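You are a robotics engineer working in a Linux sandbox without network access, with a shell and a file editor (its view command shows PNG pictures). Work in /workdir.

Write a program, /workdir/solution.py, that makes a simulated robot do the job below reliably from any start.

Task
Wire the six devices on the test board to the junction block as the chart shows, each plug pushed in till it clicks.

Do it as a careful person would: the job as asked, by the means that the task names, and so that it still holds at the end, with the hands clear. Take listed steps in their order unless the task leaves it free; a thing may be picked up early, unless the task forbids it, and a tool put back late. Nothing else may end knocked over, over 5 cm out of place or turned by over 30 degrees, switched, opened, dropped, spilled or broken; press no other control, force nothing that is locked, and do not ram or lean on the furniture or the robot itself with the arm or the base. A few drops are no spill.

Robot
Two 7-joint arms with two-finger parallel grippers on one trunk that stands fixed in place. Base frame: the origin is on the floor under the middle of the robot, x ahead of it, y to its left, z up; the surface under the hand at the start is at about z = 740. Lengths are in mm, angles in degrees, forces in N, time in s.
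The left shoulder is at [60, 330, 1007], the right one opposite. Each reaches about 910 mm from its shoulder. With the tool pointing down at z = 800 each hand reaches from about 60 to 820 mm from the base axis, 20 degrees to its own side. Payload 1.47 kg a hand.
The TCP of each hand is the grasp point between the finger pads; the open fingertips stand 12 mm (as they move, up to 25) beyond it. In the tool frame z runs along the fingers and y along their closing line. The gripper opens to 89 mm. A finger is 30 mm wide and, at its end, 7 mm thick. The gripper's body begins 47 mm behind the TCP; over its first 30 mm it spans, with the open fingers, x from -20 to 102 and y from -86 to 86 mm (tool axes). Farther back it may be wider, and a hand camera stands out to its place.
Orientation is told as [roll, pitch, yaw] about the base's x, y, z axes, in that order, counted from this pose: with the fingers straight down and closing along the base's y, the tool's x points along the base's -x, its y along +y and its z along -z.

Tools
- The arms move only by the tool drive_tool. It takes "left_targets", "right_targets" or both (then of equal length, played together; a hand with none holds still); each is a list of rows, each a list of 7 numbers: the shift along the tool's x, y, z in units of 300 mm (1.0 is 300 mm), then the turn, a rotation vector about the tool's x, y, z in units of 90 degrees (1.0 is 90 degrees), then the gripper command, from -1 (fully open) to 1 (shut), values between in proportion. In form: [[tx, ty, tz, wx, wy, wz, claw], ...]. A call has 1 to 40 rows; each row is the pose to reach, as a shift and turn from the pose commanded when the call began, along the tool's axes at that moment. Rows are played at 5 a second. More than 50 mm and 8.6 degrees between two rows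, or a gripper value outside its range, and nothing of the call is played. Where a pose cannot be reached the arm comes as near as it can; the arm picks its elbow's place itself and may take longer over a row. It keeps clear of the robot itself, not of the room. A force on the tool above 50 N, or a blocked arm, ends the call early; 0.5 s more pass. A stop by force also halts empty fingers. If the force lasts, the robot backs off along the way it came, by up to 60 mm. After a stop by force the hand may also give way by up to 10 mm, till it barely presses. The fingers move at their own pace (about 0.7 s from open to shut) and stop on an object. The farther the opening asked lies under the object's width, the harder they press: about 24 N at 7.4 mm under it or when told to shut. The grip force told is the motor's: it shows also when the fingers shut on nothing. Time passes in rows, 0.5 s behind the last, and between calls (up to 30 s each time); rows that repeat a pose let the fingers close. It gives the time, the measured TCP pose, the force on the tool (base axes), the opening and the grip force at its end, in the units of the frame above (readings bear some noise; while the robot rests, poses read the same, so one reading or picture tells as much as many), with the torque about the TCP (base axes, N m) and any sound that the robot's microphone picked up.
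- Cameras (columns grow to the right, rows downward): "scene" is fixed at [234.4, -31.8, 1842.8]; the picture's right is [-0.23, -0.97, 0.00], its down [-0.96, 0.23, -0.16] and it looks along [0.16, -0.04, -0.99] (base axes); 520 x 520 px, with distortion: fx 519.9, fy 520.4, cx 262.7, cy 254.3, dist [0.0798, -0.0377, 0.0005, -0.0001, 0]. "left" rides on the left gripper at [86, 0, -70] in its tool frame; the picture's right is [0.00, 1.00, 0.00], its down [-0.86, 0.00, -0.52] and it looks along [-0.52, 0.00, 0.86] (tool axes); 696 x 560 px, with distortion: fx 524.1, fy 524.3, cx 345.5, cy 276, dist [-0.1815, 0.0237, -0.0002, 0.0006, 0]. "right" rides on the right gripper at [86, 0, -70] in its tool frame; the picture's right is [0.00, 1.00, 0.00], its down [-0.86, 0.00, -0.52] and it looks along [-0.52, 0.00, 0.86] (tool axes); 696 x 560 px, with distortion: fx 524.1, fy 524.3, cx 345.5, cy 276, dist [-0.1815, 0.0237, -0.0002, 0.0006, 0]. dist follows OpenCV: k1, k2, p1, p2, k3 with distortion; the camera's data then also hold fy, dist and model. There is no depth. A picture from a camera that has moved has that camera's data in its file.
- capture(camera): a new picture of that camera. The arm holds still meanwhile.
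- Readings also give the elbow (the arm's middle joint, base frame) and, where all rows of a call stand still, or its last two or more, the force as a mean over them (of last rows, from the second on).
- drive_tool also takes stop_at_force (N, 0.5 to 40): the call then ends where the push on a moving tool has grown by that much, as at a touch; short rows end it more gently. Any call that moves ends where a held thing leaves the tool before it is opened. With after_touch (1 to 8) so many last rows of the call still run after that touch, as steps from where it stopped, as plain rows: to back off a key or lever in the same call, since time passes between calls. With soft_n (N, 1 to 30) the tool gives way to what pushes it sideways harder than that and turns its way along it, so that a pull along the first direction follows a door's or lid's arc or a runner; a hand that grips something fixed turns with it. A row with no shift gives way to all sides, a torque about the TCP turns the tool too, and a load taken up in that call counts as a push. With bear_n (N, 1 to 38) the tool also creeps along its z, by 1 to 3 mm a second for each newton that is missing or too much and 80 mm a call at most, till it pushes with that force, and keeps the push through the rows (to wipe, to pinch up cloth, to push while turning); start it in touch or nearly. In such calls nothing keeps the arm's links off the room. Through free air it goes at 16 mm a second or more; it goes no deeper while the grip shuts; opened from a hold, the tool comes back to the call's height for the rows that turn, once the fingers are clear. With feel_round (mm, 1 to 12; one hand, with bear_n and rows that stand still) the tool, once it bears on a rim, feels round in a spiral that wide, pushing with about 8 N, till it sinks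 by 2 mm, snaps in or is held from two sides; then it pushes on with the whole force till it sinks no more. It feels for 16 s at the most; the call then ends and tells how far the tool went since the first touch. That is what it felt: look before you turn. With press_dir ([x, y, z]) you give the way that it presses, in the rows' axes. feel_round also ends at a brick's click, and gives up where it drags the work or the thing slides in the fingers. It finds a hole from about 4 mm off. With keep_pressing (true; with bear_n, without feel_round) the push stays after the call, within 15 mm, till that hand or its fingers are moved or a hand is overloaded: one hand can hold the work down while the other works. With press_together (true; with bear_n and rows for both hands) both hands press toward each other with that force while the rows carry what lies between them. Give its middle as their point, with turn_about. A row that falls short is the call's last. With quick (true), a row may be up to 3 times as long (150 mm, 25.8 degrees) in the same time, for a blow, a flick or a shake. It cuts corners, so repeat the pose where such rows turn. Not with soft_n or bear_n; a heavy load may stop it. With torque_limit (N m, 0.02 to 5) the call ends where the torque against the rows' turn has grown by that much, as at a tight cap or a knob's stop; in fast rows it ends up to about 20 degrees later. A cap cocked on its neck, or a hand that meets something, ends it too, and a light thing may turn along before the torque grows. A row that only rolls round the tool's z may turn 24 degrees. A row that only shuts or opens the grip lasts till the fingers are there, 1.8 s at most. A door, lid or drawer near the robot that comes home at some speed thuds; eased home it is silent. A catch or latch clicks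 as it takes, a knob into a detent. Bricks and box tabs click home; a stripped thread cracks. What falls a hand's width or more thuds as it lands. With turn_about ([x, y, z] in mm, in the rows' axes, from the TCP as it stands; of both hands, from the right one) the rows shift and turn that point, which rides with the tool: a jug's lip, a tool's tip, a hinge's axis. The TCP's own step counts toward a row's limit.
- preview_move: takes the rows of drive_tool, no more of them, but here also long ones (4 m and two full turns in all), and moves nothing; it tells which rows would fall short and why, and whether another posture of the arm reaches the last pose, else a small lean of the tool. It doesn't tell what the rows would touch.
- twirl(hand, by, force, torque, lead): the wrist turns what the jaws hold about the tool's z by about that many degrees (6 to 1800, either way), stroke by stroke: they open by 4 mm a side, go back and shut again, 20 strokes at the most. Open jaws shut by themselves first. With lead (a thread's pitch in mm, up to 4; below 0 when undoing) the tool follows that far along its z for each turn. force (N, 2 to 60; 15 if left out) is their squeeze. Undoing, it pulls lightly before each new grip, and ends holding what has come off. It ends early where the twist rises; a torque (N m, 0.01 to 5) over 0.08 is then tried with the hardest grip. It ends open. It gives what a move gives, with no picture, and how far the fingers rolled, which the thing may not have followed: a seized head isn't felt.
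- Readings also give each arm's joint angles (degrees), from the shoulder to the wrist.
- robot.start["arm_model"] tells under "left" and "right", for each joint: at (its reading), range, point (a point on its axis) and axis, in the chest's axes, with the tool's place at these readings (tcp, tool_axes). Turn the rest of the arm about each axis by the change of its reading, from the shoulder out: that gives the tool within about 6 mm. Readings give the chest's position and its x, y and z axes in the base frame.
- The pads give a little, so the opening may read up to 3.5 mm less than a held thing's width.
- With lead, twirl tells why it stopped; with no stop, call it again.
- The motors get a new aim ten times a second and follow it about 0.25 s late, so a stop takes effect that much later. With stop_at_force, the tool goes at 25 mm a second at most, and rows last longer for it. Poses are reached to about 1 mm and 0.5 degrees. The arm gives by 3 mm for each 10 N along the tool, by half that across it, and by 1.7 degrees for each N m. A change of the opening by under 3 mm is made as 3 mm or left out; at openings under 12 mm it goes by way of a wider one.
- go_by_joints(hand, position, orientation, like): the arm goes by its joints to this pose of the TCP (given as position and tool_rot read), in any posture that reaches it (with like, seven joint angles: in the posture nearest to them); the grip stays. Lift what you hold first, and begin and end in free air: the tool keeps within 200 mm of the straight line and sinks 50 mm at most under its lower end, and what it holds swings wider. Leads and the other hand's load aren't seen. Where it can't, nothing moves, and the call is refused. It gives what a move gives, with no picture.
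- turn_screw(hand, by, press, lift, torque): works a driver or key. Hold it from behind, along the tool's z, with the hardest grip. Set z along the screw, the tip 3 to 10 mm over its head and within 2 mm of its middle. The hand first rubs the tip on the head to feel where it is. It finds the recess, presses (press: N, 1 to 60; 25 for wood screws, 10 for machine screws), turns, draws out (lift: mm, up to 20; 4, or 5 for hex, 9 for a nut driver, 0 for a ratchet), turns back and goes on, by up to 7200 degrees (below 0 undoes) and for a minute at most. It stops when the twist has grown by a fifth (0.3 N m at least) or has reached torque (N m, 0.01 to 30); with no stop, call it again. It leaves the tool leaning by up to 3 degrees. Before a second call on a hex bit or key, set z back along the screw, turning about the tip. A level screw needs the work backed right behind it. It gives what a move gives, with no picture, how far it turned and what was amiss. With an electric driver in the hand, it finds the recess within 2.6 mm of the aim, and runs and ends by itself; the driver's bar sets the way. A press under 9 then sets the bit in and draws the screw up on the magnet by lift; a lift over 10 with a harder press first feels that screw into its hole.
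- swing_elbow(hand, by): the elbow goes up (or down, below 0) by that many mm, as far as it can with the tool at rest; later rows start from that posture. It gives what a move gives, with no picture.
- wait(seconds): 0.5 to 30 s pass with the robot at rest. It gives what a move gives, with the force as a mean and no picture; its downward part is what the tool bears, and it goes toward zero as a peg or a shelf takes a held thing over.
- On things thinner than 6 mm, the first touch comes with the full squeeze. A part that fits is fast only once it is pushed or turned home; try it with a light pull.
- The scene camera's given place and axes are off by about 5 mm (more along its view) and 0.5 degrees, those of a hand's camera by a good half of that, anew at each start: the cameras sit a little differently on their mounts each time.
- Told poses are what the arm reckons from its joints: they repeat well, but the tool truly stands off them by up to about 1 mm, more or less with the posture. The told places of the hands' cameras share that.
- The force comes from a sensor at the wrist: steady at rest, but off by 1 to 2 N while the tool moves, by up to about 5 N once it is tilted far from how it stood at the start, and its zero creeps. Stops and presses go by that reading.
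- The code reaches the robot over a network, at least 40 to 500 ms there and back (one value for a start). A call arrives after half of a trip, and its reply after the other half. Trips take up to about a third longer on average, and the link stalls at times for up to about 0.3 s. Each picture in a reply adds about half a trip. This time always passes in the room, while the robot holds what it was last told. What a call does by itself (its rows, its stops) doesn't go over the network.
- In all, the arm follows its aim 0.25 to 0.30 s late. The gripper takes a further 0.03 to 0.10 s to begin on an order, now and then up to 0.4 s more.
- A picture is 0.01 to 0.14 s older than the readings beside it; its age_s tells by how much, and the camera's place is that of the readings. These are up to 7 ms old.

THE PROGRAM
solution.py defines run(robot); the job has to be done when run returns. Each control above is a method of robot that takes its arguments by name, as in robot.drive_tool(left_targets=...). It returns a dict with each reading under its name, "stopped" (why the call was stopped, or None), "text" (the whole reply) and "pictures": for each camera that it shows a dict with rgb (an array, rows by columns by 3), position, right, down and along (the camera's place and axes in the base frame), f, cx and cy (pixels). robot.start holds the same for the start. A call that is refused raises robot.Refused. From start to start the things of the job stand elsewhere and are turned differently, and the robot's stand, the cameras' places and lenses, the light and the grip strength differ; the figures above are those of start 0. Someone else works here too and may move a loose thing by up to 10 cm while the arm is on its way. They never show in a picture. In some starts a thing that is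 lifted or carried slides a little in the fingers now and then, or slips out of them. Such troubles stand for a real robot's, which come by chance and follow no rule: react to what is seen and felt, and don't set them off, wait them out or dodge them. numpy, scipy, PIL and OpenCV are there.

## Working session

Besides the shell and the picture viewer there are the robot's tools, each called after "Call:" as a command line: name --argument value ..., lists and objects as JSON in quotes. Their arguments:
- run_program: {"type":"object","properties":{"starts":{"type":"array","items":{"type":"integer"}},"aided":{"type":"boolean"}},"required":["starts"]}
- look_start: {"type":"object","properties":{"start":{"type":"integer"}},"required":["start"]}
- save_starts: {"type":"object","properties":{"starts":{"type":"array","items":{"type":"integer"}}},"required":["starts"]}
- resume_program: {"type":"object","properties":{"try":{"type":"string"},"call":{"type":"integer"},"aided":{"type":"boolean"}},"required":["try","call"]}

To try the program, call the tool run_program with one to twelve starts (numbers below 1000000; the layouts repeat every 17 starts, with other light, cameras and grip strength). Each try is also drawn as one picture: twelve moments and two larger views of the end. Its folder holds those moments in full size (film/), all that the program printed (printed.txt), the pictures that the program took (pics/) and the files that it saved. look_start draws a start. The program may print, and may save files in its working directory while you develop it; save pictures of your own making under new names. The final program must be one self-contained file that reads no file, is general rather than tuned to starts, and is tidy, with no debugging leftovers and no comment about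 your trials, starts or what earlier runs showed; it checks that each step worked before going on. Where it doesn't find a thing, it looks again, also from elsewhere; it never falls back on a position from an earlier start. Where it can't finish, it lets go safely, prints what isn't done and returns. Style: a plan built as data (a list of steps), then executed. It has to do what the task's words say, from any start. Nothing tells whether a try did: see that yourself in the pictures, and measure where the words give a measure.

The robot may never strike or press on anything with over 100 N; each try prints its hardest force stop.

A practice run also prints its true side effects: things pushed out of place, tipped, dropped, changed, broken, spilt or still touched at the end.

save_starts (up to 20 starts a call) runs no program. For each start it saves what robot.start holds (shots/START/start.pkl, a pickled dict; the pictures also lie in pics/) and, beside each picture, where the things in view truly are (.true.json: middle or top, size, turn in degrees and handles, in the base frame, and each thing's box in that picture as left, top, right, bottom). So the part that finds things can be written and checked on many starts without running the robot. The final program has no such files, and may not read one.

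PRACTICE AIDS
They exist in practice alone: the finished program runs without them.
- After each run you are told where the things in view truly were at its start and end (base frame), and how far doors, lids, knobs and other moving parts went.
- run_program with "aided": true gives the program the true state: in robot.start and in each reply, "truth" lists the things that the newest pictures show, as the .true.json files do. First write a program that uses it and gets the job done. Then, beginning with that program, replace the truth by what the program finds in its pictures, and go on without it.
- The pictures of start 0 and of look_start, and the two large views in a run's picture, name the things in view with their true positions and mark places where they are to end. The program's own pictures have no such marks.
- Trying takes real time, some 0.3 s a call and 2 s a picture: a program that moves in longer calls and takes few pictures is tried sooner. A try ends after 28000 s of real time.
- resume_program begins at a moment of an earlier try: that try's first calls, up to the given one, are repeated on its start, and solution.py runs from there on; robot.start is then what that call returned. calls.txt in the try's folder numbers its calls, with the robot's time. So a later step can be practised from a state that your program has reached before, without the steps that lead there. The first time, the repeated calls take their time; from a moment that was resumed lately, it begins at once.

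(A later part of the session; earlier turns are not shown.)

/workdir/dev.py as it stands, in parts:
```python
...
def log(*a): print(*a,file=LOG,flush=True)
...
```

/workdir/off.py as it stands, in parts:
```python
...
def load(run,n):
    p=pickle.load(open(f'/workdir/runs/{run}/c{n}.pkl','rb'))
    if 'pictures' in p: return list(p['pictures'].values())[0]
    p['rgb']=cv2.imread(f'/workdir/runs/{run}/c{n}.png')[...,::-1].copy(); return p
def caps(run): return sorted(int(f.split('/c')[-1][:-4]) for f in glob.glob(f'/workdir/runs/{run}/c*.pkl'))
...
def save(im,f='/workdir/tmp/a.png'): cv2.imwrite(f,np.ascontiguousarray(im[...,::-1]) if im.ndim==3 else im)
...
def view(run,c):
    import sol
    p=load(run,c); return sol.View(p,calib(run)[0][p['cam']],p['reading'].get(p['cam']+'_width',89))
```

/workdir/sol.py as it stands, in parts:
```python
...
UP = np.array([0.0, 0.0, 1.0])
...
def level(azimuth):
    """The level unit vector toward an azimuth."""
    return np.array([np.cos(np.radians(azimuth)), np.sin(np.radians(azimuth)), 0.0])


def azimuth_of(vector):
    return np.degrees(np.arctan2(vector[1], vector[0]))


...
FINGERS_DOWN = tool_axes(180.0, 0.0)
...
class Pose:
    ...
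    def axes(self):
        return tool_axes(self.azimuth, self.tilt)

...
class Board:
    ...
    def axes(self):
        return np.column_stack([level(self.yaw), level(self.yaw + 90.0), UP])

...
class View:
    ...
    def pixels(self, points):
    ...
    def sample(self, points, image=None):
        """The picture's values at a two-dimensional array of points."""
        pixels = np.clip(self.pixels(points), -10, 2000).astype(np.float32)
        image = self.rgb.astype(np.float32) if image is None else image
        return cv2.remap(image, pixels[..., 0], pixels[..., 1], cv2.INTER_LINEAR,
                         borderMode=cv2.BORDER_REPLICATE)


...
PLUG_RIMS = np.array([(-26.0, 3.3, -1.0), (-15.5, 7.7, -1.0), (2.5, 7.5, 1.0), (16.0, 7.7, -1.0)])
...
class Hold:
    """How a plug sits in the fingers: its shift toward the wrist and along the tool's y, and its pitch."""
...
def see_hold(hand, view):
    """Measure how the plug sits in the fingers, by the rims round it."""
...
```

```bash
cd /workdir; cat > t16.py <<'E'
# aim error at hover vs truth: t16.py runprefix
from off import *; import sol; from sol import *
import sys,re
sol.log=lambda *a:None
class H: pass
def hand_of(p):
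    r=p['reading']; h=H(); c=p['cam']; h.axes=Rotation.from_euler('xyz',r[c+'_tool_rot'],degrees=True).as_matrix()@FINGERS_DOWN; h.place=np.array(r[c+'_position']); return h
def hovers(prefixes):
  for run in [r.split('/')[-1] for a in prefixes for r in sorted(glob.glob('runs/'+a+'*'))]:
    L=open(f'runs/{run}/log.txt').read().split('\n')
    for c in caps(run):
        p=pickle.load(open(f'runs/{run}/c{c}.pkl','rb'))
        if not p['who'].startswith('plug_in'): continue
        i=[k for k,l in enumerate(L) if l.startswith(f'{c} ')][0]; seq=[]
        for l in L[i+1:]:
            if ' capture ' in l: break
            seq.append(l)
        ring=[l for l in seq if l.startswith('RING')]; push=[[float(x) for x in re.findall(r'-?\d+\.?\d*',l)] for l in seq if l.startswith('PUSH')]
        if not ring or not push: continue
        yield run,c,p,re.match(r'RING ([a-z ]+\d?) ',ring[0]).group(1).strip(),any('snap' in l for l in seq),push,seq
if __name__=='__main__':
  for run,c,p,sock,ok,push,seq in hovers(sys.argv[1:]):
    h=hand_of(p); hold=Hold(*[float(x) for x in re.findall(r'-?\d+\.?\d*',[l for l in seq if l.startswith('HOLD')][0])[:3]])
    az=azimuth_of(h.axes[:,1])+90; F=np.array([level(az),level(az+90),UP])
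    tr=[x for x in p['truth'] if 'plug' in x['name'] and np.linalg.norm(np.array(x['centre'])-h.place)<38]
    if not tr: continue
    x=tr[0]; centre=h.place+h.axes@(hold.nose-25*hold.axes[:,2]); 
    print(run[4:],c,p['cam'][0],sock[:6].ljust(6),'OK ' if ok else 'rim' if len(push)==3 else 'jam','hold',np.array([hold.inward,hold.aside,hold.pitch]),'true-est',(F@(np.array(x['centre'])-centre)).round(1),'tilt',x.get('tilt'),'est',round(np.degrees(np.arccos(-(h.axes@hold.axes[:,2])[2])),1),'p0',push[0][2:5])
E
python3 t16.py 015_start3 015_start1 015_start7 015_start2| sed -E 's/ +/ /g'
```

```text
start3 50 r signal OK hold [ 1.2 0.2 -0.2] true-est [ 1. 0.2 -0.3] tilt 1 est 0.2 p0 [0.5, -0.2, -1.6]
start3 76 r port 5 OK hold [ 1.7 -0.3 0.7] true-est [ 1.3 -0.5 -0.5] tilt 1 est 0.7 p0 [1.0, 0.2, -1.6]
start3 111 l emerge rim hold [ 0.5 -1. -3.9] true-est [ 1.1 -1.1 0.2] tilt 0 est 4.1 p0 [0.6, 0.3, 0.3]
start3 120 l emerge rim hold [ 0.3 -0.8 -3.6] true-est [ 1.5 -1.1 -0.7] tilt 0 est 3.5 p0 [0.6, 0.1, 0.1]
start3 129 l emerge rim hold [ 0.7 -0.7 -3.6] true-est [ 1.5 -1.5 0.1] tilt 0 est 3.5 p0 [0.4, -0.1, 0.3]
start3 138 l emerge OK hold [ 0.8 -0.7 -4. ] true-est [ 1.3 -1.8 0.2] tilt 0 est 3.8 p0 [-0.8, -0.3, -3.4]
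start3 177 l emerge rim hold [ 1.4 -0.9 -1.9] true-est [ 1.5 -1.5 0.6] tilt 1 est 2.1 p0 [0.0, 0.8, -0.4]
start3 186 l emerge rim hold [ 1.2 -1. -2. ] true-est [ 1.1 -1.7 0.2] tilt 2 est 2.0 p0 [-0.1, -0.9, -0.1]
start3 196 l emerge rim hold [ 1.3 -0.8 -1.3] true-est [ 1. -1.4 0.4] tilt 2 est 1.2 p0 [0.3, -0.6, -0.3]
start3 208 l emerge OK hold [ 1.3 -0.8 -1.9] true-est [ 0.8 -1.6 0.6] tilt 1 est 2.2 p0 [-0.5, -0.1, -3.1]
start3 234 l port 2 OK hold [-0. -0.4 -0.3] true-est [ 0.2 -0.6 -0.8] tilt 1 est 0.3 p0 [1.0, -0.3, -2.5]
start3 267 r vacuum rim hold [ 2. 0.4 -3.8] true-est [ 2.3 0.1 -0.5] tilt 2 est 4.1 p0 [0.7, 0.5, 0.7]
start3 278 r vacuum rim hold [ 2. 0.2 -7.3] true-est [ 2.1 0.8 -0.6] tilt 5 est 7.5 p0 [0.7, -0.5, 0.4]
start3 289 r vacuum rim hold [ 2.3 0.1 -8.1] true-est [ 2.7 -0. -0.1] tilt 5 est 8.3 p0 [0.9, 0.2, 0.3]
start3 301 r vacuum OK hold [ 2.1 0.3 -8.1] true-est [ 2.8 0. -0.7] tilt 5 est 8.1 p0 [0.3, 0.1, -3.7]
start3 340 r port 6 OK hold [-0.1 0.6 0.3] true-est [-0.2 0.3 0.6] tilt 1 est 0.3 p0 [0.7, -0.3, -2.8]
start3 376 l port 4 OK hold [-0.2 -1.2 -0.2] true-est [-0.3 -1.9 0.7] tilt 1 est 0.4 p0 [0.7, 0.5, -3.6]
start3 430 l light OK hold [ 1.8 -0.9 5.2] true-est [ 0.6 -0.9 -1.3] tilt 5 est 5.3 p0 [0.2, -0.0, -2.2]
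start3 478 l port 3 OK hold [ 1.1 -0.6 -0.4] true-est [ 0.2 -1.3 -0.3] tilt 1 est 0.6 p0 [0.3, -0.6, -2.4]
start3 528 r gate s OK hold [0.4 0.3 0.1] true-est [ 0.4 0.3 -0. ] tilt 1 est 0.2 p0 [0.1, 0.1, -2.2]
start3 566 r port 1 OK hold [ 0.7 0.3 -0.7] true-est [0.8 0.3 0.4] tilt 2 est 0.9 p0 [0.5, -0.4, -2.0]
start1 49 r signal OK hold [-0.1 -0.5 -0. ] true-est [-0.4 -0.6 0.3] tilt 1 est 0.1 p0 [0.1, -0.1, -2.0]
start1 74 r port 5 OK hold [-0.4 -1.1 0.9] true-est [-0.1 -1.5 0.4] tilt 0 est 0.9 p0 [0.3, 0.3, -2.1]
start1 110 l port 2 OK hold [-0.9 -1.5 -0.3] true-est [-0.7 -1.9 -0.5] tilt 1 est 0.3 p0 [0.4, 0.9, -2.0]
start1 154 l emerge rim hold [-0.2 -1.6 -1.6] true-est [ 0.6 -1.6 -0.4] tilt 0 est 1.6 p0 [0.3, 0.1, 2.0]
start1 164 l emerge rim hold [ 0.1 -1.6 -2.8] true-est [ 0.9 -1.4 -0.5] tilt 0 est 2.7 p0 [1.5, 0.5, 2.1]
start1 173 l emerge rim hold [ 0.2 -1.4 -2.9] true-est [ 0.8 -1.3 -0.3] tilt 0 est 2.8 p0 [0.0, 0.6, 1.9]
start1 185 l emerge rim hold [-0.3 -1.4 -1.7] true-est [ 0.5 -1.3 -0.3] tilt 0 est 1.8 p0 [1.2, 1.2, 2.1]
start1 224 l emerge rim hold [ 0.7 -1.8 -3.9] true-est [ 0.5 -1.7 0.3] tilt 0 est 4.2 p0 [0.6, 0.4, 0.4]
start1 236 l emerge rim hold [ 0.1 -1.8 -3.5] true-est [ 0.2 -1. 1.5] tilt 0 est 3.3 p0 [0.6, 0.6, 0.4]
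start1 247 l emerge OK hold [-0.1 -1.5 -3.6] true-est [ 0.3 -1.3 1.4] tilt 0 est 3.6 p0 [-0.2, 0.5, -3.2]
start1 270 l port 2 OK hold [ 1.6 -2. 6.5] true-est [-0.4 -1.8 -1.6] tilt 4 est 6.5 p0 [0.5, 0.7, -0.6]
start1 304 r vacuum rim hold [ 0.4 -0.3 -3.5] true-est [ 1.2 -0.4 1.6] tilt 0 est 3.1 p0 [-0.2, 0.0, -0.6]
start1 313 r vacuum rim hold [ 0.8 -0.5 -4.1] true-est [ 1.1 -0.7 1.6] tilt 1 est 3.8 p0 [0.0, -0.2, -1.1]
start1 322 r vacuum jam hold [-0. -0.5 -4.1] true-est [ 0.5 -0.4 1.2] tilt 1 est 4.0 p0 [-0.1, -0.3, -4.7]
start1 343 r vacuum rim hold [-0.9 -0.6 -3.7] true-est [ 0.4 -0.8 3. ] tilt 1 est 3.7 p0 [0.1, 0.3, -2.7]
start1 381 l port 6 OK hold [-1.4 -1.3 -0.4] true-est [-0.8 -1. 0.3] tilt 1 est 0.7 p0 [-0.3, -0.2, -2.5]
start1 431 r vacuum OK hold [ 2.8 -0.4 5.9] true-est [ 1.3 -0.6 0.2] tilt 8 est 6.2 p0 [-0.6, -0.5, -3.2]
start1 466 r port 4 OK hold [-0.9 -0.8 -0.2] true-est [-0.4 -1.3 1. ] tilt 1 est 0.4 p0 [-0.1, 0.2, -2.9]
start1 503 l light OK hold [-0.6 -1.6 0.7] true-est [-0.5 -0.9 -1.1] tilt 1 est 0.4 p0 [-0.4, -0.4, -1.6]
start1 541 l port 3 OK hold [-0.8 -1.8 0.3] true-est [-1.5 -1.2 0.7] tilt 1 est 0.2 p0 [-0.3, 0.2, -3.0]
start1 588 r port 3 OK hold [-0. -1.3 -0.4] true-est [-0.3 -1.3 -0.2] tilt 2 est 0.5 p0 [-0.2, 1.6, -2.1]
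start1 625 r gate s rim hold [-0.6 -0.9 -0.3] true-est [ 0.1 -1. 1.4] tilt 2 est 0.4 p0 [-0.3, 0.2, -0.4]
start1 636 r gate s OK hold [-0.7 -0.4 -1.5] true-est [-0.3 -1.1 1.5] tilt 2 est 1.5 p0 [-0.8, 2.3, -3.0]
start1 836 r port 3 OK hold [ 0.4 -1. 1.1] true-est [ 0.3 -0.9 -0.9] tilt 1 est 1.0 p0 [0.1, 0.0, -1.1]
start1 859 r gate s OK hold [-0.2 -0.5 -0.3] true-est [ 0.1 -0.6 1. ] tilt 0 est 0.4 p0 [1.1, -0.0, -4.2]
start10 53 r signal OK hold [ 0.1 0.8 -0.2] true-est [ 0.2 0.6 -1.7] tilt 2 est 0.3 p0 [0.8, -0.1, -1.5]
start10 78 r port 5 OK hold [-0.8 -0. 0.4] true-est [-0.4 -0. 0.3] tilt 0 est 0.3 p0 [-0.2, -0.1, -3.6]
start10 115 l port 2 OK hold [ 1.2 0.1 -0.9] true-est [ 0.9 0.3 -0.7] tilt 1 est 0.8 p0 [0.1, -1.0, -2.3]
start10 155 l emerge OK hold [ 1.1 -0.7 -2.8] true-est [ 1.4 -0.5 0.2] tilt 1 est 2.7 p0 [-0.3, -0.0, -0.5]
start10 180 l port 2 OK hold [-0.4 0.1 -0.8] true-est [-0.6 0. 1.2] tilt 1 est 0.8 p0 [0.7, -0.2, -3.9]
start10 221 l port 6 OK hold [ 0.3 0.2 -0.9] true-est [ 0.7 0.3 -0.4] tilt 1 est 1.0 p0 [-0.4, -0.7, -2.8]
start10 280 r vacuum OK hold [2.6 0.5 6. ] true-est [0. 0.2 1. ] tilt 8 est 5.9 p0 [-0.6, -0.1, -3.3]
start10 316 r port 4 OK hold [-0.1 0.3 0.6] true-est [ 0. -0.3 -1.4] tilt 0 est 0.7 p0 [-0.2, 0.4, -1.6]
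start10 364 l port 4 OK hold [ 0.2 -0.1 -3.9] true-est [ 0.1 -0.1 -0.4] tilt 4 est 3.7 p0 [0.5, -0.5, -2.3]
start10 400 l light OK hold [ 1. -0.4 3. ] true-est [-0.8 -0.4 1.6] tilt 3 est 3.0 p0 [0.2, -0.2, -4.1]
start10 445 l port 3 OK hold [ 1. -0.4 -1.9] true-est [ 0.5 -0.2 -1.6] tilt 2 est 2.0 p0 [0.3, -0.2, -1.8]
start10 509 r gate s OK hold [0.1 0.7 0.5] true-est [ 0.5 0.6 -0.9] tilt 0 est 0.2 p0 [0.3, 0.2, -2.5]
start7 49 r signal OK hold [-1. -0.5 -0. ] true-est [-1.5 0.4 -1.1] tilt 1 est 0.5 p0 [-0.2, 0.3, -1.6]
start7 75 r port 5 OK hold [-0.7 -0.7 0.4] true-est [-1. -0.3 -2.1] tilt 1 est 0.7 p0 [0.8, 0.5, -1.7]
start7 108 l port 2 OK hold [-0.4 0.4 -0.3] true-est [-0.6 0.6 -0.2] tilt 1 est 0.6 p0 [1.0, 0.1, -2.1]
start7 147 l emerge rim hold [ 0.5 0.5 -2.7] true-est [ 1.6 -0.3 -1.3] tilt 1 est 2.9 p0 [0.8, -0.7, 2.0]
start7 159 l emerge OK hold [ 0.8 0.5 -2.9] true-est [ 1.4 0.3 -1.3] tilt 1 est 3.1 p0 [-0.8, -0.5, -1.5]
start7 195 l port 6 OK hold [0.9 0.5 0.2] true-est [ 0.5 0.3 -2.5] tilt 1 est 0.4 p0 [0.9, 0.1, -0.4]
start7 243 r vacuum rim hold [ 1.2 -0.7 9.7] true-est [2.1 1.7 2.2] tilt 6 est 10.1 p0 [-0.2, -0.5, -1.7]
start7 255 r vacuum jam hold [ -3.4 0.6 -11.6] true-est [0.9 2.6 2.5] tilt 6 est 11.7 p0 [-0.0, 0.1, -2.0]
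start2 49 r port 5 OK hold [ 0.1 -0.8 -1.6] true-est [-0.4 -0.5 1.5] tilt 1 est 1.5 p0 [-0.1, 0.2, -4.2]
start2 85 r signal OK hold [ 0.9 -0.9 1.1] true-est [ 1. -1.1 -0.6] tilt 1 est 0.7 p0 [-0.2, -0.1, -2.6]
start2 122 r port 2 OK hold [ 0.8 -1.1 0. ] true-est [ 0.3 -0.3 -0.1] tilt 1 est 0.1 p0 [-0.2, 0.1, -2.9]
start2 168 l port 2 OK hold [-0.9 -0.9 1.4] true-est [-2.3 -0.7 0.8] tilt 1 est 1.4 p0 [0.7, -0.1, -2.6]
start2 207 l port 2 OK hold [ 0.7 -1. 0.9] true-est [-2.4 -0.3 -0.2] tilt 0 est 1.1 p0 [0.5, 0.3, -1.9]
start2 246 l port 2 OK hold [-1.8 -0.9 0.6] true-est [-2.7 -0.3 0.9] tilt 0 est 0.5 p0 [0.8, -0.0, -2.2]
start2 373 r port 4 OK hold [ 0.9 -0.5 0.6] true-est [ 0.7 -0.7 -1. ] tilt 0 est 0.6 p0 [0.8, -0.4, -3.5]
start2 414 l port 4 OK hold [-1.4 -0.7 0.6] true-est [-2.3 -0. 1. ] tilt 1 est 0.8 p0 [-0.5, -0.1, -2.6]
start2 453 l port 4 OK hold [ 0.5 -1. 4.1] true-est [-2.7 -0.8 0.4] tilt 3 est 4.2 p0 [0.5, 0.4, -2.0]
start2 502 l light OK hold [-2.6 -0.6 0. ] true-est [-2.1 -0.5 -0.3] tilt 1 est 0.3 p0 [0.6, -0.4, -2.4]
start2 540 l port 3 OK hold [-1.7 -0.7 -0.8] true-est [-1.5 -0.1 -0.9] tilt 2 est 0.4 p0 [-0.2, -0.5, -1.4]
start2 592 r gate s OK hold [ 0.3 -0.3 0.6] true-est [ 0. -0.5 -1. ] tilt 1 est 0.5 p0 [0.4, -0.5, -2.2]
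start2 713 l port 2 OK hold [-1.8 -1.2 0.8] true-est [-1.9 -0.3 0.2] tilt 0 est 0.6 p0 [0.4, 0.5, -1.6]
start2 750 l emerge OK hold [-0. -0.2 3.9] true-est [-1.5 0. -2.1] tilt 2 est 3.8 p0 [-0.2, -0.4, -0.7]
```

```bash
cd /workdir; cat > t17.py <<'E'
# overlay hold fit: t17.py run:c ...
from t16 import *
ims=[]
for a in sys.argv[1:]:
    run,c=a.split(':'); c=int(c); p=load(run,c); v=view(run,c); h=hand_of(p)
    try: hold=see_hold(h,v)
    except Trouble: hold=Hold()
    q=v.pixels(h.place+h.axes@(Hold().nose-20*Hold().axes[:,2])).round().astype(int); x0,y0=q[0]-55,q[1]-75; k=4
    im=cv2.resize(gam(p['rgb'][y0:y0+140,x0:x0+110]),None,fx=k,fy=k,interpolation=cv2.INTER_CUBIC)
    ang=np.radians(np.linspace(-70,70,9))
    for al,r,_ in PLUG_RIMS:
        pts=np.stack([r*np.cos(ang),r*np.sin(ang),al-25+0*ang],-1)
        for u in v.pixels(h.place+(hold.nose+pts@hold.axes.T)@h.axes.T): cv2.circle(im,tuple(((u-[x0,y0]+.5)*k).astype(int).tolist()),1,(255,0,0),-1)
    cv2.putText(im,'%s %.1f %.1f %.1f'%(a[4:],hold.inward,hold.aside,hold.pitch),(3,14),0,.5,(0,255,255),1); ims.append(im)
n=3
while len(ims)%n: ims.append(ims[0]*0)
save(np.vstack([np.hstack(ims[i:i+n]) for i in range(0,len(ims),n)]))
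E
python3 t17.py 015_start3:111 015_start3:234 015_start3:267 015_start3:340 015_start1:304 015_start1:503
```

```text
(no output)
```

View /workdir/tmp/a.png

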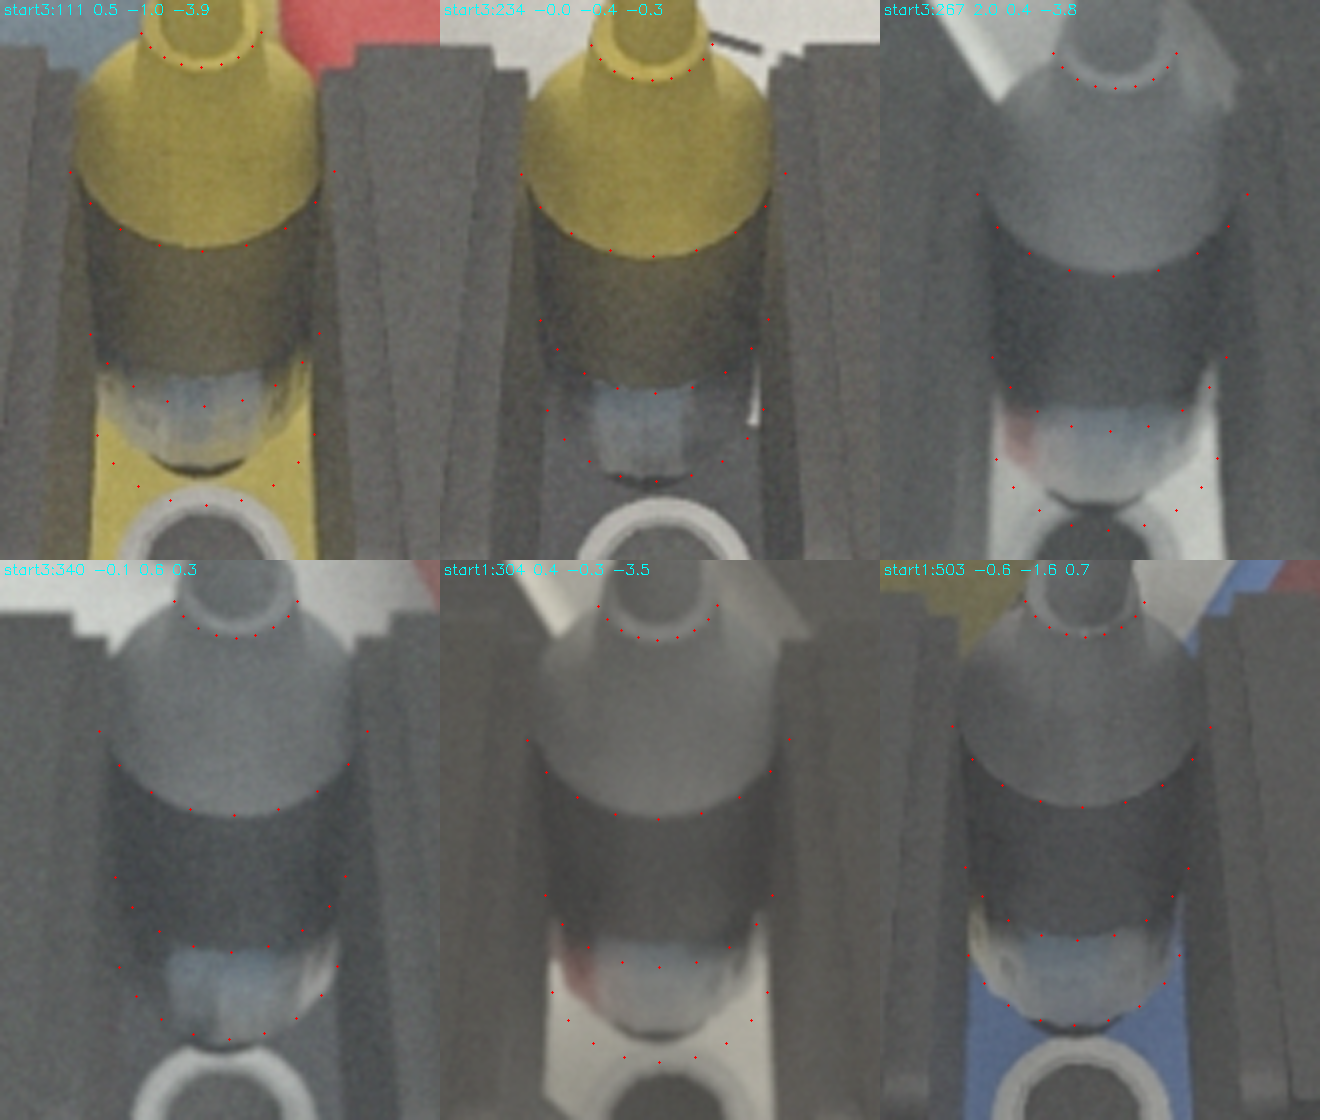

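```bash
cd /workdir; cat > t18.py <<'E'
from t16 import *
import itertools
D=[]
for run,c,p,sock,ok,push,seq in hovers(['015']):
    h=hand_of(p); tr=[x for x in p['truth'] if 'plug' in x['name'] and np.linalg.norm(np.array(x['centre'])-h.place)<38]
    if tr and 'None' not in [l for l in seq if l.startswith('RING')][0]: D.append((run,c,sock,h,view(run,c),tr[0],ok,push,p['cam']))
def fit(h,v,R,axial=False):
    light = np.log(cv2.GaussianBlur(v.rgb.astype(np.float32).mean(axis=-1), (0, 0), 0.8) + 10.0)
    along,radius,lighter,half=np.array(R).T[...,None]; angles=np.radians(half*np.linspace(-1,1,11))
    def misfit(values,full=False):
        hold=Hold(*values[:3]); sides=[]
        for step in(-.35,.35):
            rims=np.stack([(radius+step)*np.cos(angles),(radius+step)*np.sin(angles),along-25+0*angles+(values[3] if axial else 0)],-1)
            sides.append(v.sample(h.place+(hold.nose+rims@hold.axes.T)@h.axes.T,light))
        s=np.tanh(lighter*(sides[1]-sides[0])/.15)
        return s.mean(1) if full else -s.mean()
    first=min(((i,a,p)+((0,) if axial else ()) for i in np.arange(-5,5.1,.5) for a in(-1.5,-.5,.5,1.5) for p in np.arange(-16,16.1,2)),key=misfit)
    n=len(first); f=minimize(misfit,first,method='Nelder-Mead',options={'initial_simplex':first+.5*np.eye(n+1,n)})
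    return f.x,f.fun,misfit(f.x,True)
for R in ([(-26,3.3,-1,70),(-15.5,7.5,-1,60),(2.5,7.4,1,40),(16,7.5,-1,25),(25,4.5,1,30)],):
  out=[]
  for run,c,sock,h,v,x,ok,push,cam in D:
    q,f,parts=fit(h,v,R); hold=Hold(*q[:3]); est=np.degrees(np.arccos(-(h.axes@hold.axes[:,2])[2]))
    out.append((est-x['tilt'],f,*parts))
    if abs(est-x['tilt'])>1.6 or sock[:3] in('eme','vac'): print(run[4:],c,cam[0],sock[:6],q.round(1),round(f,2),x['tilt'],parts.round(1))
  out=np.array(out); print(len(out),out.mean(0),out.std(0))
E
time python3 t18.py | sed -E 's/ +/ /g'
```

```text
start0 164 l emerge [ 1.8 -0.5 -2.4] -0.46 2 [ 0.6 0.9 0.4 0.6 -0.3]
start0 173 l emerge [ 1.3 -0.3 -1.7] -0.45 2 [ 0.6 0.9 0.5 0.6 -0.3]
start0 206 r vacuum [ 0.6 0.7 -0.1] -0.66 0 [0.7 0.8 0.6 0.3 0.9]
start0 218 r vacuum [ 0.7 0.7 -0.3] -0.64 0 [0.7 0.8 0.5 0.2 0.9]
start0 228 r vacuum [ 0.9 1.1 -0.1] -0.63 0 [0.7 0.8 0.7 0.2 0.8]
start0 240 r vacuum [ 1.2 1.3 -0.1] -0.62 0 [ 0.7 0.8 0.7 -0. 0.9]
start0 315 r vacuum [0.9 1.2 2. ] -0.45 3 [ 0.8 0.9 0.5 -0.7 0.8]
start0 391 r vacuum [ 1.7 0.9 -2.9] -0.51 2 [ 0.7 0.8 0.5 0.7 -0.2]
start0 991 r vacuum [ 4.1 0.8 -11.9] -0.41 2 [0.4 0.4 0.1 0.2 0.9]
start0 1002 r vacuum [ 5.1 0.4 -11.7] -0.41 2 [0.4 0.2 0.2 0.2 1. ]
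start0 1014 r vacuum [ 4.3 0.7 -11.5] -0.43 2 [0.5 0.4 0.2 0.2 1. ]
start0 1024 r vacuum [ 4.5 0.5 -11.4] -0.45 2 [0.4 0.4 0.2 0.3 1. ]
start1 154 l emerge [-0.8 -1.4 0.6] -0.67 0 [0.4 0.9 0.4 0.7 1. ]
start1 164 l emerge [-0.9 -1.3 0.6] -0.68 0 [0.4 0.9 0.5 0.7 1. ]
start1 173 l emerge [-0.9 -1.2 0.7] -0.68 0 [0.4 0.8 0.5 0.7 1. ]
start1 185 l emerge [-1. -1.3 0.6] -0.68 0 [0.5 0.9 0.4 0.6 1. ]
start1 224 l emerge [-0.5 -1.9 -0. ] -0.71 0 [0.7 0.9 0.2 0.7 1. ]
start1 236 l emerge [-0.9 -1.9 -0. ] -0.74 0 [0.8 0.9 0.2 0.8 1. ]
start1 247 l emerge [-1.1 -1.6 -0.2] -0.74 0 [0.8 0.9 0.2 0.8 1. ]
start1 270 l port 2 [ 3.2 -0.3 16.5] -0.39 4 [0.1 0. 0.7 0.3 0.8]
start1 304 r vacuum [-0.6 -0.3 -0.4] -0.57 0 [0.5 0.9 0.3 0.2 0.9]
start1 313 r vacuum [ 1.5 -0.5 -6. ] -0.43 1 [ 0.4 0.8 0.4 0.7 -0.2]
start1 322 r vacuum [ 0.4 -0.5 -5.5] -0.5 1 [ 0.5 0.9 0.5 0.7 -0.1]
start1 343 r vacuum [-1.9 -0.5 0. ] -0.59 1 [0.6 0.9 0.4 0.1 0.9]
start1 431 r vacuum [ 2.8 -0.4 6.3] -0.61 8 [0.9 0.8 0.7 0. 0.8]
start10 155 l emerge [ 0.1 -0.6 0.2] -0.73 1 [0.8 0.9 0.3 0.7 1. ]
start10 280 r vacuum [2.6 0.5 6.4] -0.67 8 [0.9 0.8 0.7 0.2 0.7]
start2 750 l emerge [ 0.4 -0.3 2.5] -0.42 2 [ 0.5 0.9 0.6 -0.8 1. ]
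start3 111 l emerge [-0.8 -1.1 -0.2] -0.74 0 [0.8 0.9 0.4 0.6 1. ]
start3 120 l emerge [-0.9 -1. 0.1] -0.69 0 [0.7 0.9 0.3 0.7 0.9]
start3 129 l emerge [-0.5 -0.8 0.2] -0.73 0 [0.7 0.9 0.4 0.7 0.9]
start3 138 l emerge [-0.6 -0.7 0.2] -0.72 0 [0.8 0.9 0.4 0.6 0.9]
start3 177 l emerge [ 0.2 -1. 1.6] -0.59 1 [0.7 0.9 0.4 0.1 0.8]
start3 186 l emerge [ 4.8 -1. -10.4] -0.39 2 [ 0.6 0. 0.5 -0.2 1. ]
start3 196 l emerge [ 0.3 -0.9 1.5] -0.6 2 [0.7 0.9 0.4 0.2 0.8]
start3 208 l emerge [ 1.6 -0.8 -2.7] -0.49 1 [ 0.7 0.8 0.4 0.7 -0.2]
start3 267 r vacuum [ 1.2 0.4 -1.5] -0.58 2 [0.6 0.9 0.5 0.4 0.4]
start3 278 r vacuum [ 1.1 0.3 -4.7] -0.59 5 [0.5 0.9 0.5 0.7 0.3]
start3 289 r vacuum [ 1.3 0.1 -5. ] -0.61 5 [0.6 0.9 0.4 0.7 0.4]
start3 301 r vacuum [ 1.1 0.5 -5.3] -0.59 5 [0.6 0.9 0.4 0.8 0.3]
start3 478 l port 3 [ 2.3 -0.8 -3.5] -0.42 1 [ 0.8 0.9 0.2 0.3 -0. ]
start7 108 l port 2 [ 0.6 0.6 -3.3] -0.4 1 [ 0.5 0.9 0.2 0.5 -0.2]
start7 147 l emerge [-0.2 0.5 -0.5] -0.65 1 [0.7 0.8 0.5 0.3 0.9]
start7 159 l emerge [ 0.1 0.3 -0.5] -0.61 1 [0.7 0.9 0.5 0.2 0.8]
start7 243 r vacuum [ 0.7 -2.3 9.7] -0.55 6 [0.7 0.5 0.4 0.9 0.2]
start7 255 r vacuum [ -1.9 0.6 -16.2] -0.45 6 [0.8 0.6 0.3 0.5 0.1]
103 [ 0.82 -0.62 0.61 0.82 0.46 0.51 0.7 ] [2.68 0.11 0.14 0.19 0.19 0.32 0.35]
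real	0m59.082s
user	0m58.396s
sys	0m0.268s
```

```bash
cd /workdir; cat > t18.py <<'E'
from t16 import *
import itertools
D=[]
for run,c,p,sock,ok,push,seq in hovers(['015']):
    h=hand_of(p); tr=[x for x in p['truth'] if 'plug' in x['name'] and np.linalg.norm(np.array(x['centre'])-h.place)<38]
    if tr and 'None' not in [l for l in seq if l.startswith('RING')][0]: D.append((run,c,sock,h,view(run,c),tr[0],ok,push,p['cam']))
def fit(h,v,R,axials=(0.,),prior=0.002):
    light = np.log(cv2.GaussianBlur(v.rgb.astype(np.float32).mean(axis=-1), (0, 0), 0.8) + 10.0)
    along,radius,lighter,half=np.array(R).T[...,None]; angles=np.radians(half*np.linspace(-1,1,7))
    def scores(pitch,shifts):
        hold=Hold(0,0,pitch); sides=[]
        for step in(-.35,.35):
            rims=np.stack([(radius+step)*np.cos(angles),(radius+step)*np.sin(angles),along-25+0*angles],-1).reshape(-1,3)
            sides.append(v.sample(h.place+(hold.nose+(rims+shifts[:,None])@hold.axes.T)@h.axes.T,light))
        return np.tanh(lighter*(sides[1]-sides[0]).reshape(len(shifts),len(R),-1)/.15).mean(-1)
    shifts=np.array(list(itertools.product(np.arange(-5,5.1,.2),np.arange(-2.4,2.5,.4),axials)))
    P=np.arange(-16,16.1,.5); S=np.array([scores(p,shifts) for p in P]); T=S.mean(-1)-prior*np.abs(P)[:,None]
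    i,j=np.unravel_index(T.argmax(),T.shape)
    return np.array([*shifts[j][:2],P[i],shifts[j][2]]),-T[i,j],S[i,j]
R0=[(-26,3.3,-1,70),(-15.5,7.5,-1,60),(2.5,7.4,1,40),(16,7.5,-1,25),(25,4.5,1,30)]
for R,ax in ((R0,(0.,)),):
  out=[]
  for run,c,sock,h,v,x,ok,push,cam in D:
    q,f,parts=fit(h,v,R,ax); hold=Hold(*q[:3]); est=np.degrees(np.arccos(-(h.axes@hold.axes[:,2])[2]))
    out.append((est-x['tilt'],f,*parts))
    if abs(est-x['tilt'])>1.4 or f>-.5: print(run[4:],c,cam[0],sock[:6],q.round(1),round(f,2),x['tilt'],parts.round(1))
  out=np.array(out); print(len(out),out.mean(0),out.std(0))
E
time python3 t18.py | sed -E 's/ +/ /g'
```

```text
start0 164 l emerge [ 1.8 -0.4 -2.5 0. ] -0.42 2 [ 0.5 0.8 0.4 0.6 -0.3]
start0 173 l emerge [ 1.4 -0.4 -2. 0. ] -0.43 2 [ 0.6 0.9 0.5 0.5 -0.2]
start0 315 r vacuum [ 2.2 1.2 -2.5 0. ] -0.49 3 [ 0.6 0.8 0.5 0.7 -0.2]
start0 949 r port 6 [-2.2 0.8 2.5 0. ] -0.46 3 [0.5 0.9 0.7 0.1 0.1]
start0 991 r vacuum [ 1. 0.8 -3. 0. ] -0.36 2 [ 0.4 0.9 0.6 0.1 -0.2]
start0 1002 r vacuum [ 1.8 0.8 -3.5 0. ] -0.39 2 [ 0.5 0.9 0.6 0.1 -0.2]
start0 1014 r vacuum [ 4.4 0.4 -11.5 0. ] -0.4 2 [0.4 0.3 0.3 0.2 1. ]
start0 1024 r vacuum [ 4.6 0.4 -11.5 0. ] -0.41 2 [0.4 0.3 0.2 0.3 1. ]
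start0 1165 r port 1 [-5. -1.6 -0.5 0. ] -0.42 1 [0.3 0.1 0.7 0.6 0.4]
start0 1177 r port 1 [ 0. 0.8 -1.5 0. ] -0.49 1 [ 0.4 0.8 -0.4 0.9 0.8]
start0 1189 r port 1 [ 0. 0.4 -1.5 0. ] -0.44 1 [ 0.4 0.8 -0.4 0.9 0.6]
start0 1198 r port 1 [-0.2 0.8 -1.5 0. ] -0.49 1 [ 0.3 0.9 -0.4 0.8 0.9]
start1 270 l port 2 [ 0. 2.4 -1.5 0. ] -0.39 4 [0.8 0.1 0.4 0.1 0.6]
start1 836 r port 3 [ 0.8 -1.2 0. 0. ] -0.47 1 [ 0.5 0.8 0.6 -0.2 0.7]
start10 280 r vacuum [2.6 0.4 6.5 0. ] -0.64 8 [0.9 0.7 0.8 0.1 0.8]
start2 453 l port 4 [ 1. -0.8 2.5 0. ] -0.42 3 [ 0.6 0.7 0.5 -0.6 0.8]
start2 750 l emerge [ 0.4 -0.4 2.5 0. ] -0.38 2 [ 0.4 0.8 0.6 -0.8 1. ]
start3 76 r port 5 [ 2.2 -0. -0.5 0. ] -0.41 1 [ 0.3 0.8 0.4 -0.2 0.8]
start3 430 l light [ 2.2 -0.8 4. 0. ] -0.44 5 [ 0.7 0.7 0.7 -0.5 0.6]
start7 243 r vacuum [ 0.8 -2.4 9.5 0. ] -0.53 6 [0.7 0.6 0.4 1. 0.2]
start7 255 r vacuum [ 1.8 -2. 7. 0. ] -0.47 6 [ 0.7 0.4 0.5 -0.1 1. ]
103 [ 0.17 -0.59 0.54 0.79 0.45 0.43 0.73] [1.49 0.1 0.14 0.15 0.2 0.35 0.28]
real	0m23.016s
user	0m23.063s
sys	0m0.106s
```

```bash
cd /workdir; python3 - <<'E'
s=open('t18.py').read()
s=s.replace("for R,ax in ((R0,(0.,)),):","for R,ax in ((R0,np.arange(-5,3.1,1.)),):").replace("np.arange(-5,5.1,.2),np.arange(-2.4,2.5,.4)","np.arange(-6,6.1,.3),np.arange(-2.4,2.5,.6)").replace("np.arange(-16,16.1,.5)","np.arange(-16,16.1,1)")
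s=s.replace("    out.append((est-x['tilt'],f,*parts))\n    if abs(est-x['tilt'])>1.4 or f>-.5:","    az=azimuth_of(h.axes[:,1])+90; F=np.array([level(az),level(az+90),UP]); e=F@(np.array(x['centre'])-(h.place+h.axes@(hold.nose-25*hold.axes[:,2])))\n    out.append((est-x['tilt'],f,*parts,q[3],e[2],push[0][4]))\n    if abs(est-x['tilt'])>1.4 or f>-.55 or abs(q[3])>1:").replace("x['tilt'],parts.round(1))","x['tilt'],parts.round(1),e.round(1),push[0][4])")
s+="  print(np.corrcoef(out[:,-3:].T))\n"
open('t18.py','w').write(s)
E
time python3 t18.py | sed -E 's/ +/ /g'
```

```text
start0 49 r port 5 [ 0.9 0.6 -1. 2. ] -0.6 2 [0.3 0.8 0.7 0.4 0.8] [ 0.9 1. -2. ] -1.6
start0 86 r signal [ 4.5 0.6 13. -2. ] -0.58 12 [0.8 0.8 0.5 0.3 0.6] [0.5 1.1 2.1] -3.5
start0 126 l port 2 [-0.9 -0.6 -2. 2. ] -0.65 1 [0.6 0.8 0.5 0.7 0.7] [-1.2 0.1 -0.8] -2.0
start0 164 l emerge [ 0.3 -0.6 -3. 3. ] -0.46 2 [ 0.6 0.9 0.4 0.7 -0.3] [-0.1 -0.6 0.6] 0.5
start0 173 l emerge [-0.3 -0.6 -3. 3. ] -0.44 2 [ 0.5 0.9 0.5 0.6 -0.2] [ 0.1 -0.8 1.3] -3.5
start0 206 r vacuum [-0.9 0.6 -1. 3. ] -0.62 0 [0.7 0.7 0.6 0.2 0.9] [ 0. 1.1 -1.2] 0.2
start0 218 r vacuum [-0.9 0.6 -1. 3. ] -0.6 0 [0.6 0.7 0.4 0.3 0.9] [-0. 0.7 -0.7] -0.0
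start0 228 r vacuum [-0.6 1.2 -1. 3. ] -0.62 0 [0.7 0.8 0.6 0.1 0.9] [ 0.3 1.9 -0.7] 0.4
start0 240 r vacuum [-0.3 1.2 -1. 3. ] -0.61 0 [0.7 0.8 0.6 0. 0.9] [-0.1 1.8 -1.1] -3.4
start0 277 r port 6 [0.3 0.6 0. 3. ] -0.6 1 [0.7 0.8 0.6 0.1 0.7] [-0.9 1. -0.7] -3.1
start0 315 r vacuum [ 0.6 1.2 -3. 3. ] -0.53 3 [ 0.8 0.9 0.5 0.7 -0.2] [0.6 1.4 2.3] -4.9
start0 352 r port 6 [-0.9 0.6 -1. 2. ] -0.65 1 [0.4 0.7 0.6 0.6 0.9] [ 0.3 0.9 -0.3] -2.2
start0 391 r vacuum [-0.6 0.6 1. 2. ] -0.55 2 [ 0.7 0.8 0.5 -0.2 0.8] [-0. 1. 0.6] -4.9
start0 949 r port 6 [-3.6 0.6 2. 3. ] -0.49 3 [0.5 0.9 0.7 0.3 0.1] [-1.5 1.2 1.7] -4.1
start0 991 r vacuum [ 1.8 1.2 -13. 3. ] -0.44 2 [0.4 0.6 0.1 0.2 1. ] [2. 1.5 0.8] -1.8
start0 1002 r vacuum [ 5.1 0.6 -16. -3. ] -0.43 2 [0.4 0.3 0.3 0.3 1. ] [ 5. 0.7 -0.2] -1.9
start0 1014 r vacuum [ 2.1 0.6 -13. 3. ] -0.44 2 [0.5 0.6 0.2 0.1 1. ] [2.6 1.2 1.1] -2.0
start0 1024 r vacuum [ 2.4 0.6 -13. 3. ] -0.46 2 [0.5 0.6 0.1 0.2 1. ] [2.8 0.8 1.2] -1.8
start0 1165 r port 1 [-1.5 0.6 -2. 3. ] -0.42 1 [ 0.3 0.9 -0.6 0.8 0.8] [-1.3 1.1 2.1] -3.4
start0 1177 r port 1 [-1.5 0.6 -2. 3. ] -0.5 1 [ 0.4 0.8 -0.4 1. 0.8] [-1.5 1. 2.5] -2.3
start0 1189 r port 1 [-1.5 0.6 -2. 3. ] -0.46 1 [ 0.4 0.8 -0.5 0.9 0.7] [-1.6 1.1 2.4] -2.2
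start0 1198 r port 1 [-1.2 0.6 -2. 2. ] -0.5 1 [ 0.3 0.8 -0.3 0.9 0.9] [-1.7 0.8 2.3] -5.1
start1 49 r signal [-0.9 -0.6 -1. 2. ] -0.67 1 [0.5 0.9 0.5 0.7 0.8] [-1.1 -0.7 0.3] -2.0
start1 74 r port 5 [-0.6 -0.6 0. 1. ] -0.53 0 [0.4 0.8 0.4 0.3 0.8] [-0.2 -1. 0.4] -2.1
start1 110 l port 2 [-1.8 -1.2 -1. 2. ] -0.64 1 [0.5 0.8 0.4 0.7 0.7] [-1.6 -1.6 -0.4] -2.0
start1 154 l emerge [-2.4 -1.2 0. 3. ] -0.65 0 [0.4 0.8 0.4 0.7 1. ] [-1.8 -1.2 -0.4] 2.0
start1 164 l emerge [-2.4 -1.2 0. 3. ] -0.64 0 [0.3 0.8 0.4 0.6 1. ] [-1.9 -1. -0.4] 2.1
start1 185 l emerge [-2.1 -1.2 0. 2. ] -0.66 0 [0.6 0.8 0.3 0.6 1. ] [-1.5 -1.1 -0.3] 2.1
start1 270 l port 2 [ 0.6 -1.8 5. 3. ] -0.4 4 [ 0.5 0.9 0.7 0.4 -0.4] [-1.2 -1.6 -1.7] -0.6
start1 304 r vacuum [-2.1 -0.6 -1. 3. ] -0.54 0 [0.5 0.8 0.3 0.2 0.9] [-1.6 -0.7 1.7] -0.6
start1 313 r vacuum [-1.2 -0.6 -1. 2. ] -0.56 1 [0.4 0.9 0.3 0.4 0.8] [-1.3 -0.8 1.7] -1.1
start1 381 l port 6 [-2.1 -1.2 -1. 2. ] -0.74 1 [0.6 0.8 0.7 0.8 0.8] [-1.4 -0.9 0.4] -2.5
start1 431 r vacuum [ 1.8 -0.6 6. 3. ] -0.58 8 [ 0.8 0.7 0.7 -0. 0.8] [ 0.3 -0.8 0.1] -3.2
start1 836 r port 3 [-0.6 -1.2 -1. 3. ] -0.47 1 [ 0.5 0.8 0.6 -0.4 0.9] [-0.4 -1.1 -0.9] -1.1
start10 78 r port 5 [-2.1 0. -1. 3. ] -0.61 0 [0.4 0.9 0.4 0.4 1. ] [-1.5 -0. 0.3] -3.6
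start10 115 l port 2 [ 0.3 0. -2. 2. ] -0.66 1 [0.5 0.9 0.4 0.5 1. ] [ 0.1 0.2 -0.7] -2.3
start10 155 l emerge [-0.9 -0.6 0. 2. ] -0.7 1 [0.7 0.9 0.2 0.7 0.9] [-0.9 -0.4 0.3] -0.5
start10 180 l port 2 [-1.5 0. -2. 2. ] -0.7 1 [0.6 0.9 0.4 0.8 0.9] [-1.5 -0.1 1.2] -3.9
start10 221 l port 6 [-1.2 0. -2. 3. ] -0.68 1 [0.2 0.9 0.4 0.9 0.9] [-0.7 0.1 -0.3] -2.8
start10 280 r vacuum [1.5 0.6 6. 3. ] -0.63 8 [ 0.9 0.8 0.8 -0. 0.8] [-1.1 0.3 0.9] -3.3
start10 316 r port 4 [-1.5 0.6 -1. 3. ] -0.66 0 [0.6 0.7 0.6 0.7 0.7] [-1.2 0. -1.4] -1.6
start10 364 l port 4 [-0.9 0. -5. 2. ] -0.61 4 [0.3 0.7 0.4 0.8 0.9] [-0.8 0. -0.3] -2.3
start10 400 l light [-0.3 0. 2. 3. ] -0.52 3 [0.4 0.7 0.4 0.7 0.3] [-2. -0. 1.6] -4.1
start10 445 l port 3 [-0.6 -0.6 -3. 3. ] -0.71 2 [0.6 0.9 0.3 0.9 0.9] [-1. -0.4 -1.5] -1.8
start2 85 r signal [-0.3 -1.2 0. 3. ] -0.69 1 [0.5 0.9 0.6 0.7 0.7] [-0.1 -1.4 -0.6] -2.6
start2 122 r port 2 [-0. -1.2 -1. 2. ] -0.72 1 [0.5 0.9 0.6 0.7 1. ] [-0.4 -0.4 -0.1] -2.9
start2 168 l port 2 [-2.1 -1.2 0. 3. ] -0.61 1 [0.6 0.9 0.5 0.3 0.8] [-3.3 -1. 0.8] -2.6
start2 207 l port 2 [-0. -1.2 0. 2. ] -0.67 0 [0.5 0.9 0.5 0.6 0.9] [-3. -0.5 -0.2] -1.9
start2 246 l port 2 [-3. -0.6 -1. 3. ] -0.52 0 [0.5 0.8 0.3 0.4 0.5] [-3.7 -0. 1. ] -2.2
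start2 414 l port 4 [-2.7 -0.6 -1. 3. ] -0.61 1 [0.7 0.8 0.5 0.3 0.8] [-3.4 0.1 1.1] -2.6
start2 453 l port 4 [-0.3 -1.2 2. 3. ] -0.47 3 [ 0.7 0.8 0.6 -0.6 0.8] [-3.2 -1. 0.3] -2.0
start2 502 l light [-3.6 -0.6 -1. 2. ] -0.67 1 [0.4 0.8 0.4 0.8 0.9] [-3. -0.5 -0.3] -2.4
start2 540 l port 3 [-2.7 -0.6 -2. 2. ] -0.65 2 [0.7 0.9 0.5 0.6 0.5] [-2.4 -0. -0.8] -1.4
start2 713 l port 2 [-2.7 -1.2 0. 2. ] -0.68 0 [0.6 0.9 0.4 0.8 0.7] [-2.7 -0.3 0.2] -1.6
start2 750 l emerge [ 6. -0.6 14. 3. ] -0.45 2 [ 0.3 -0.1 0.7 0.6 1. ] [ 3.1 -0.4 -0.8] -0.7
start3 50 r signal [ 0.3 0.6 -1. 2. ] -0.72 1 [0.6 0.8 0.6 0.8 0.9] [ 0.2 0.6 -0.3] -1.6
start3 76 r port 5 [ 0.6 0. -1. 3. ] -0.45 1 [0.3 0.9 0.4 0. 0.7] [ 0.4 -0.2 -0.5] -1.6
start3 111 l emerge [-2.4 -1.2 -1. 3. ] -0.72 0 [0.7 0.8 0.4 0.7 1. ] [-2.1 -1.3 0.3] 0.3
start3 129 l emerge [-2.1 -0.6 -1. 3. ] -0.65 0 [0.7 0.7 0.3 0.5 1. ] [-1.6 -1.4 0.2] 0.3
start3 177 l emerge [-1.2 -1.2 1. 3. ] -0.56 1 [0.6 0.8 0.4 0.3 0.7] [-1.4 -1.8 0.7] -0.4
start3 186 l emerge [-0.9 -1.2 1. 2. ] -0.57 2 [0.6 0.8 0.4 0.2 0.9] [-1.3 -1.9 0.3] -0.1
start3 196 l emerge [-0.6 -1.2 1. 2. ] -0.56 2 [0.6 0.7 0.5 0.1 0.9] [-1.2 -1.8 0.4] -0.3
start3 208 l emerge [-1.2 -1.2 1. 3. ] -0.56 1 [0.6 0.8 0.5 0.1 0.9] [-2.1 -2. 0.6] -3.1
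start3 234 l port 2 [-0.9 -0.6 -1. 2. ] -0.66 1 [0.4 0.9 0.4 0.7 0.8] [-0.6 -0.8 -0.8] -2.5
start3 267 r vacuum [-0.3 0.6 -2. 3. ] -0.53 2 [0.4 0.9 0.6 0.4 0.3] [-0.2 0.3 -0.4] 0.7
start3 278 r vacuum [ 0.6 0. -5. 1. ] -0.53 5 [0.4 0.8 0.4 0.8 0.3] [ 0.5 0.6 -0.4] 0.4
start3 289 r vacuum [-0.6 0. -6. 3. ] -0.57 5 [0.6 0.9 0.3 0.7 0.4] [-0.4 -0.1 0.3] 0.3
start3 301 r vacuum [ 1.8 0.6 -5. -1. ] -0.54 5 [0.5 0.8 0.4 0.7 0.4] [ 2.2 0.3 -0.5] -3.7
start3 340 r port 6 [-1.5 0.6 -1. 3. ] -0.66 1 [0.3 0.9 0.5 0.7 1. ] [-1.4 0.3 0.6] -2.8
start3 376 l port 4 [-1.8 -1.2 -2. 3. ] -0.62 1 [0.4 0.7 0.6 0.5 1. ] [-1.7 -1.9 0.8] -3.6
start3 430 l light [ 0.9 -1.2 3. 3. ] -0.45 5 [ 0.7 0.7 0.7 -0.6 0.7] [ 0. -1.2 -1.4] -2.2
start3 478 l port 3 [-0. -0.6 -2. 3. ] -0.61 1 [0.7 0.9 0.5 0.1 0.9] [-0.7 -1.3 -0.3] -2.4
start3 528 r gate s [-0.6 0.6 -1. 2. ] -0.77 1 [0.7 0.8 0.6 0.8 1. ] [-0.4 0.6 -0. ] -2.2
start3 566 r port 1 [-0.3 0. -2. 2. ] -0.67 2 [0.5 0.8 0.4 0.8 1. ] [-0.1 0. 0.4] -2.0
start7 49 r signal [-1.8 -0.6 -1. 2. ] -0.73 1 [0.6 0.9 0.5 0.6 1. ] [-2.1 0.3 -1.1] -1.6
start7 75 r port 5 [-2.1 -0.6 -1. 3. ] -0.6 1 [0.5 0.8 0.5 0.2 1. ] [-2.2 -0.2 -2. ] -1.7
start7 108 l port 2 [-1.8 0.6 -2. 3. ] -0.52 1 [0.4 0.8 0.4 0.2 0.8] [-1.8 0.8 -0.1] -2.1
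start7 147 l emerge [-1.2 0.6 -1. 2. ] -0.63 1 [0.6 0.8 0.5 0.4 0.9] [-0.3 -0.2 -1.2] 2.0
start7 159 l emerge [-0.9 0.6 -1. 2. ] -0.59 1 [0.6 0.8 0.5 0.2 0.8] [-0.6 0.4 -1.2] -1.5
start7 195 l port 6 [-0.3 0.6 -1. 3. ] -0.64 1 [0.4 0.8 0.6 0.5 0.9] [-0.5 0.4 -2.5] -0.4
start7 243 r vacuum [ 1.2 -2.4 10. -2. ] -0.53 6 [0.6 0.6 0.4 0.9 0.3] [2.1 0. 2.2] -1.7
start7 255 r vacuum [ 2.1 -2.4 7. -1. ] -0.46 6 [0.7 0.4 0.3 0. 1. ] [ 4. -0.4 2.1] -2.0
103 [ 0.75 -0.6 0.54 0.81 0.42 0.48 0.78 1.9 0.19 -1.87] [2.63 0.09 0.15 0.14 0.22 0.32 0.28 1.38 1.13 1.61]
[[ 1. -0.15 0.07]
 [-0.15 1. -0.36]
 [ 0.07 -0.36 1. ]]
real	1m18.682s
user	1m2.472s
sys	0m17.425s
```

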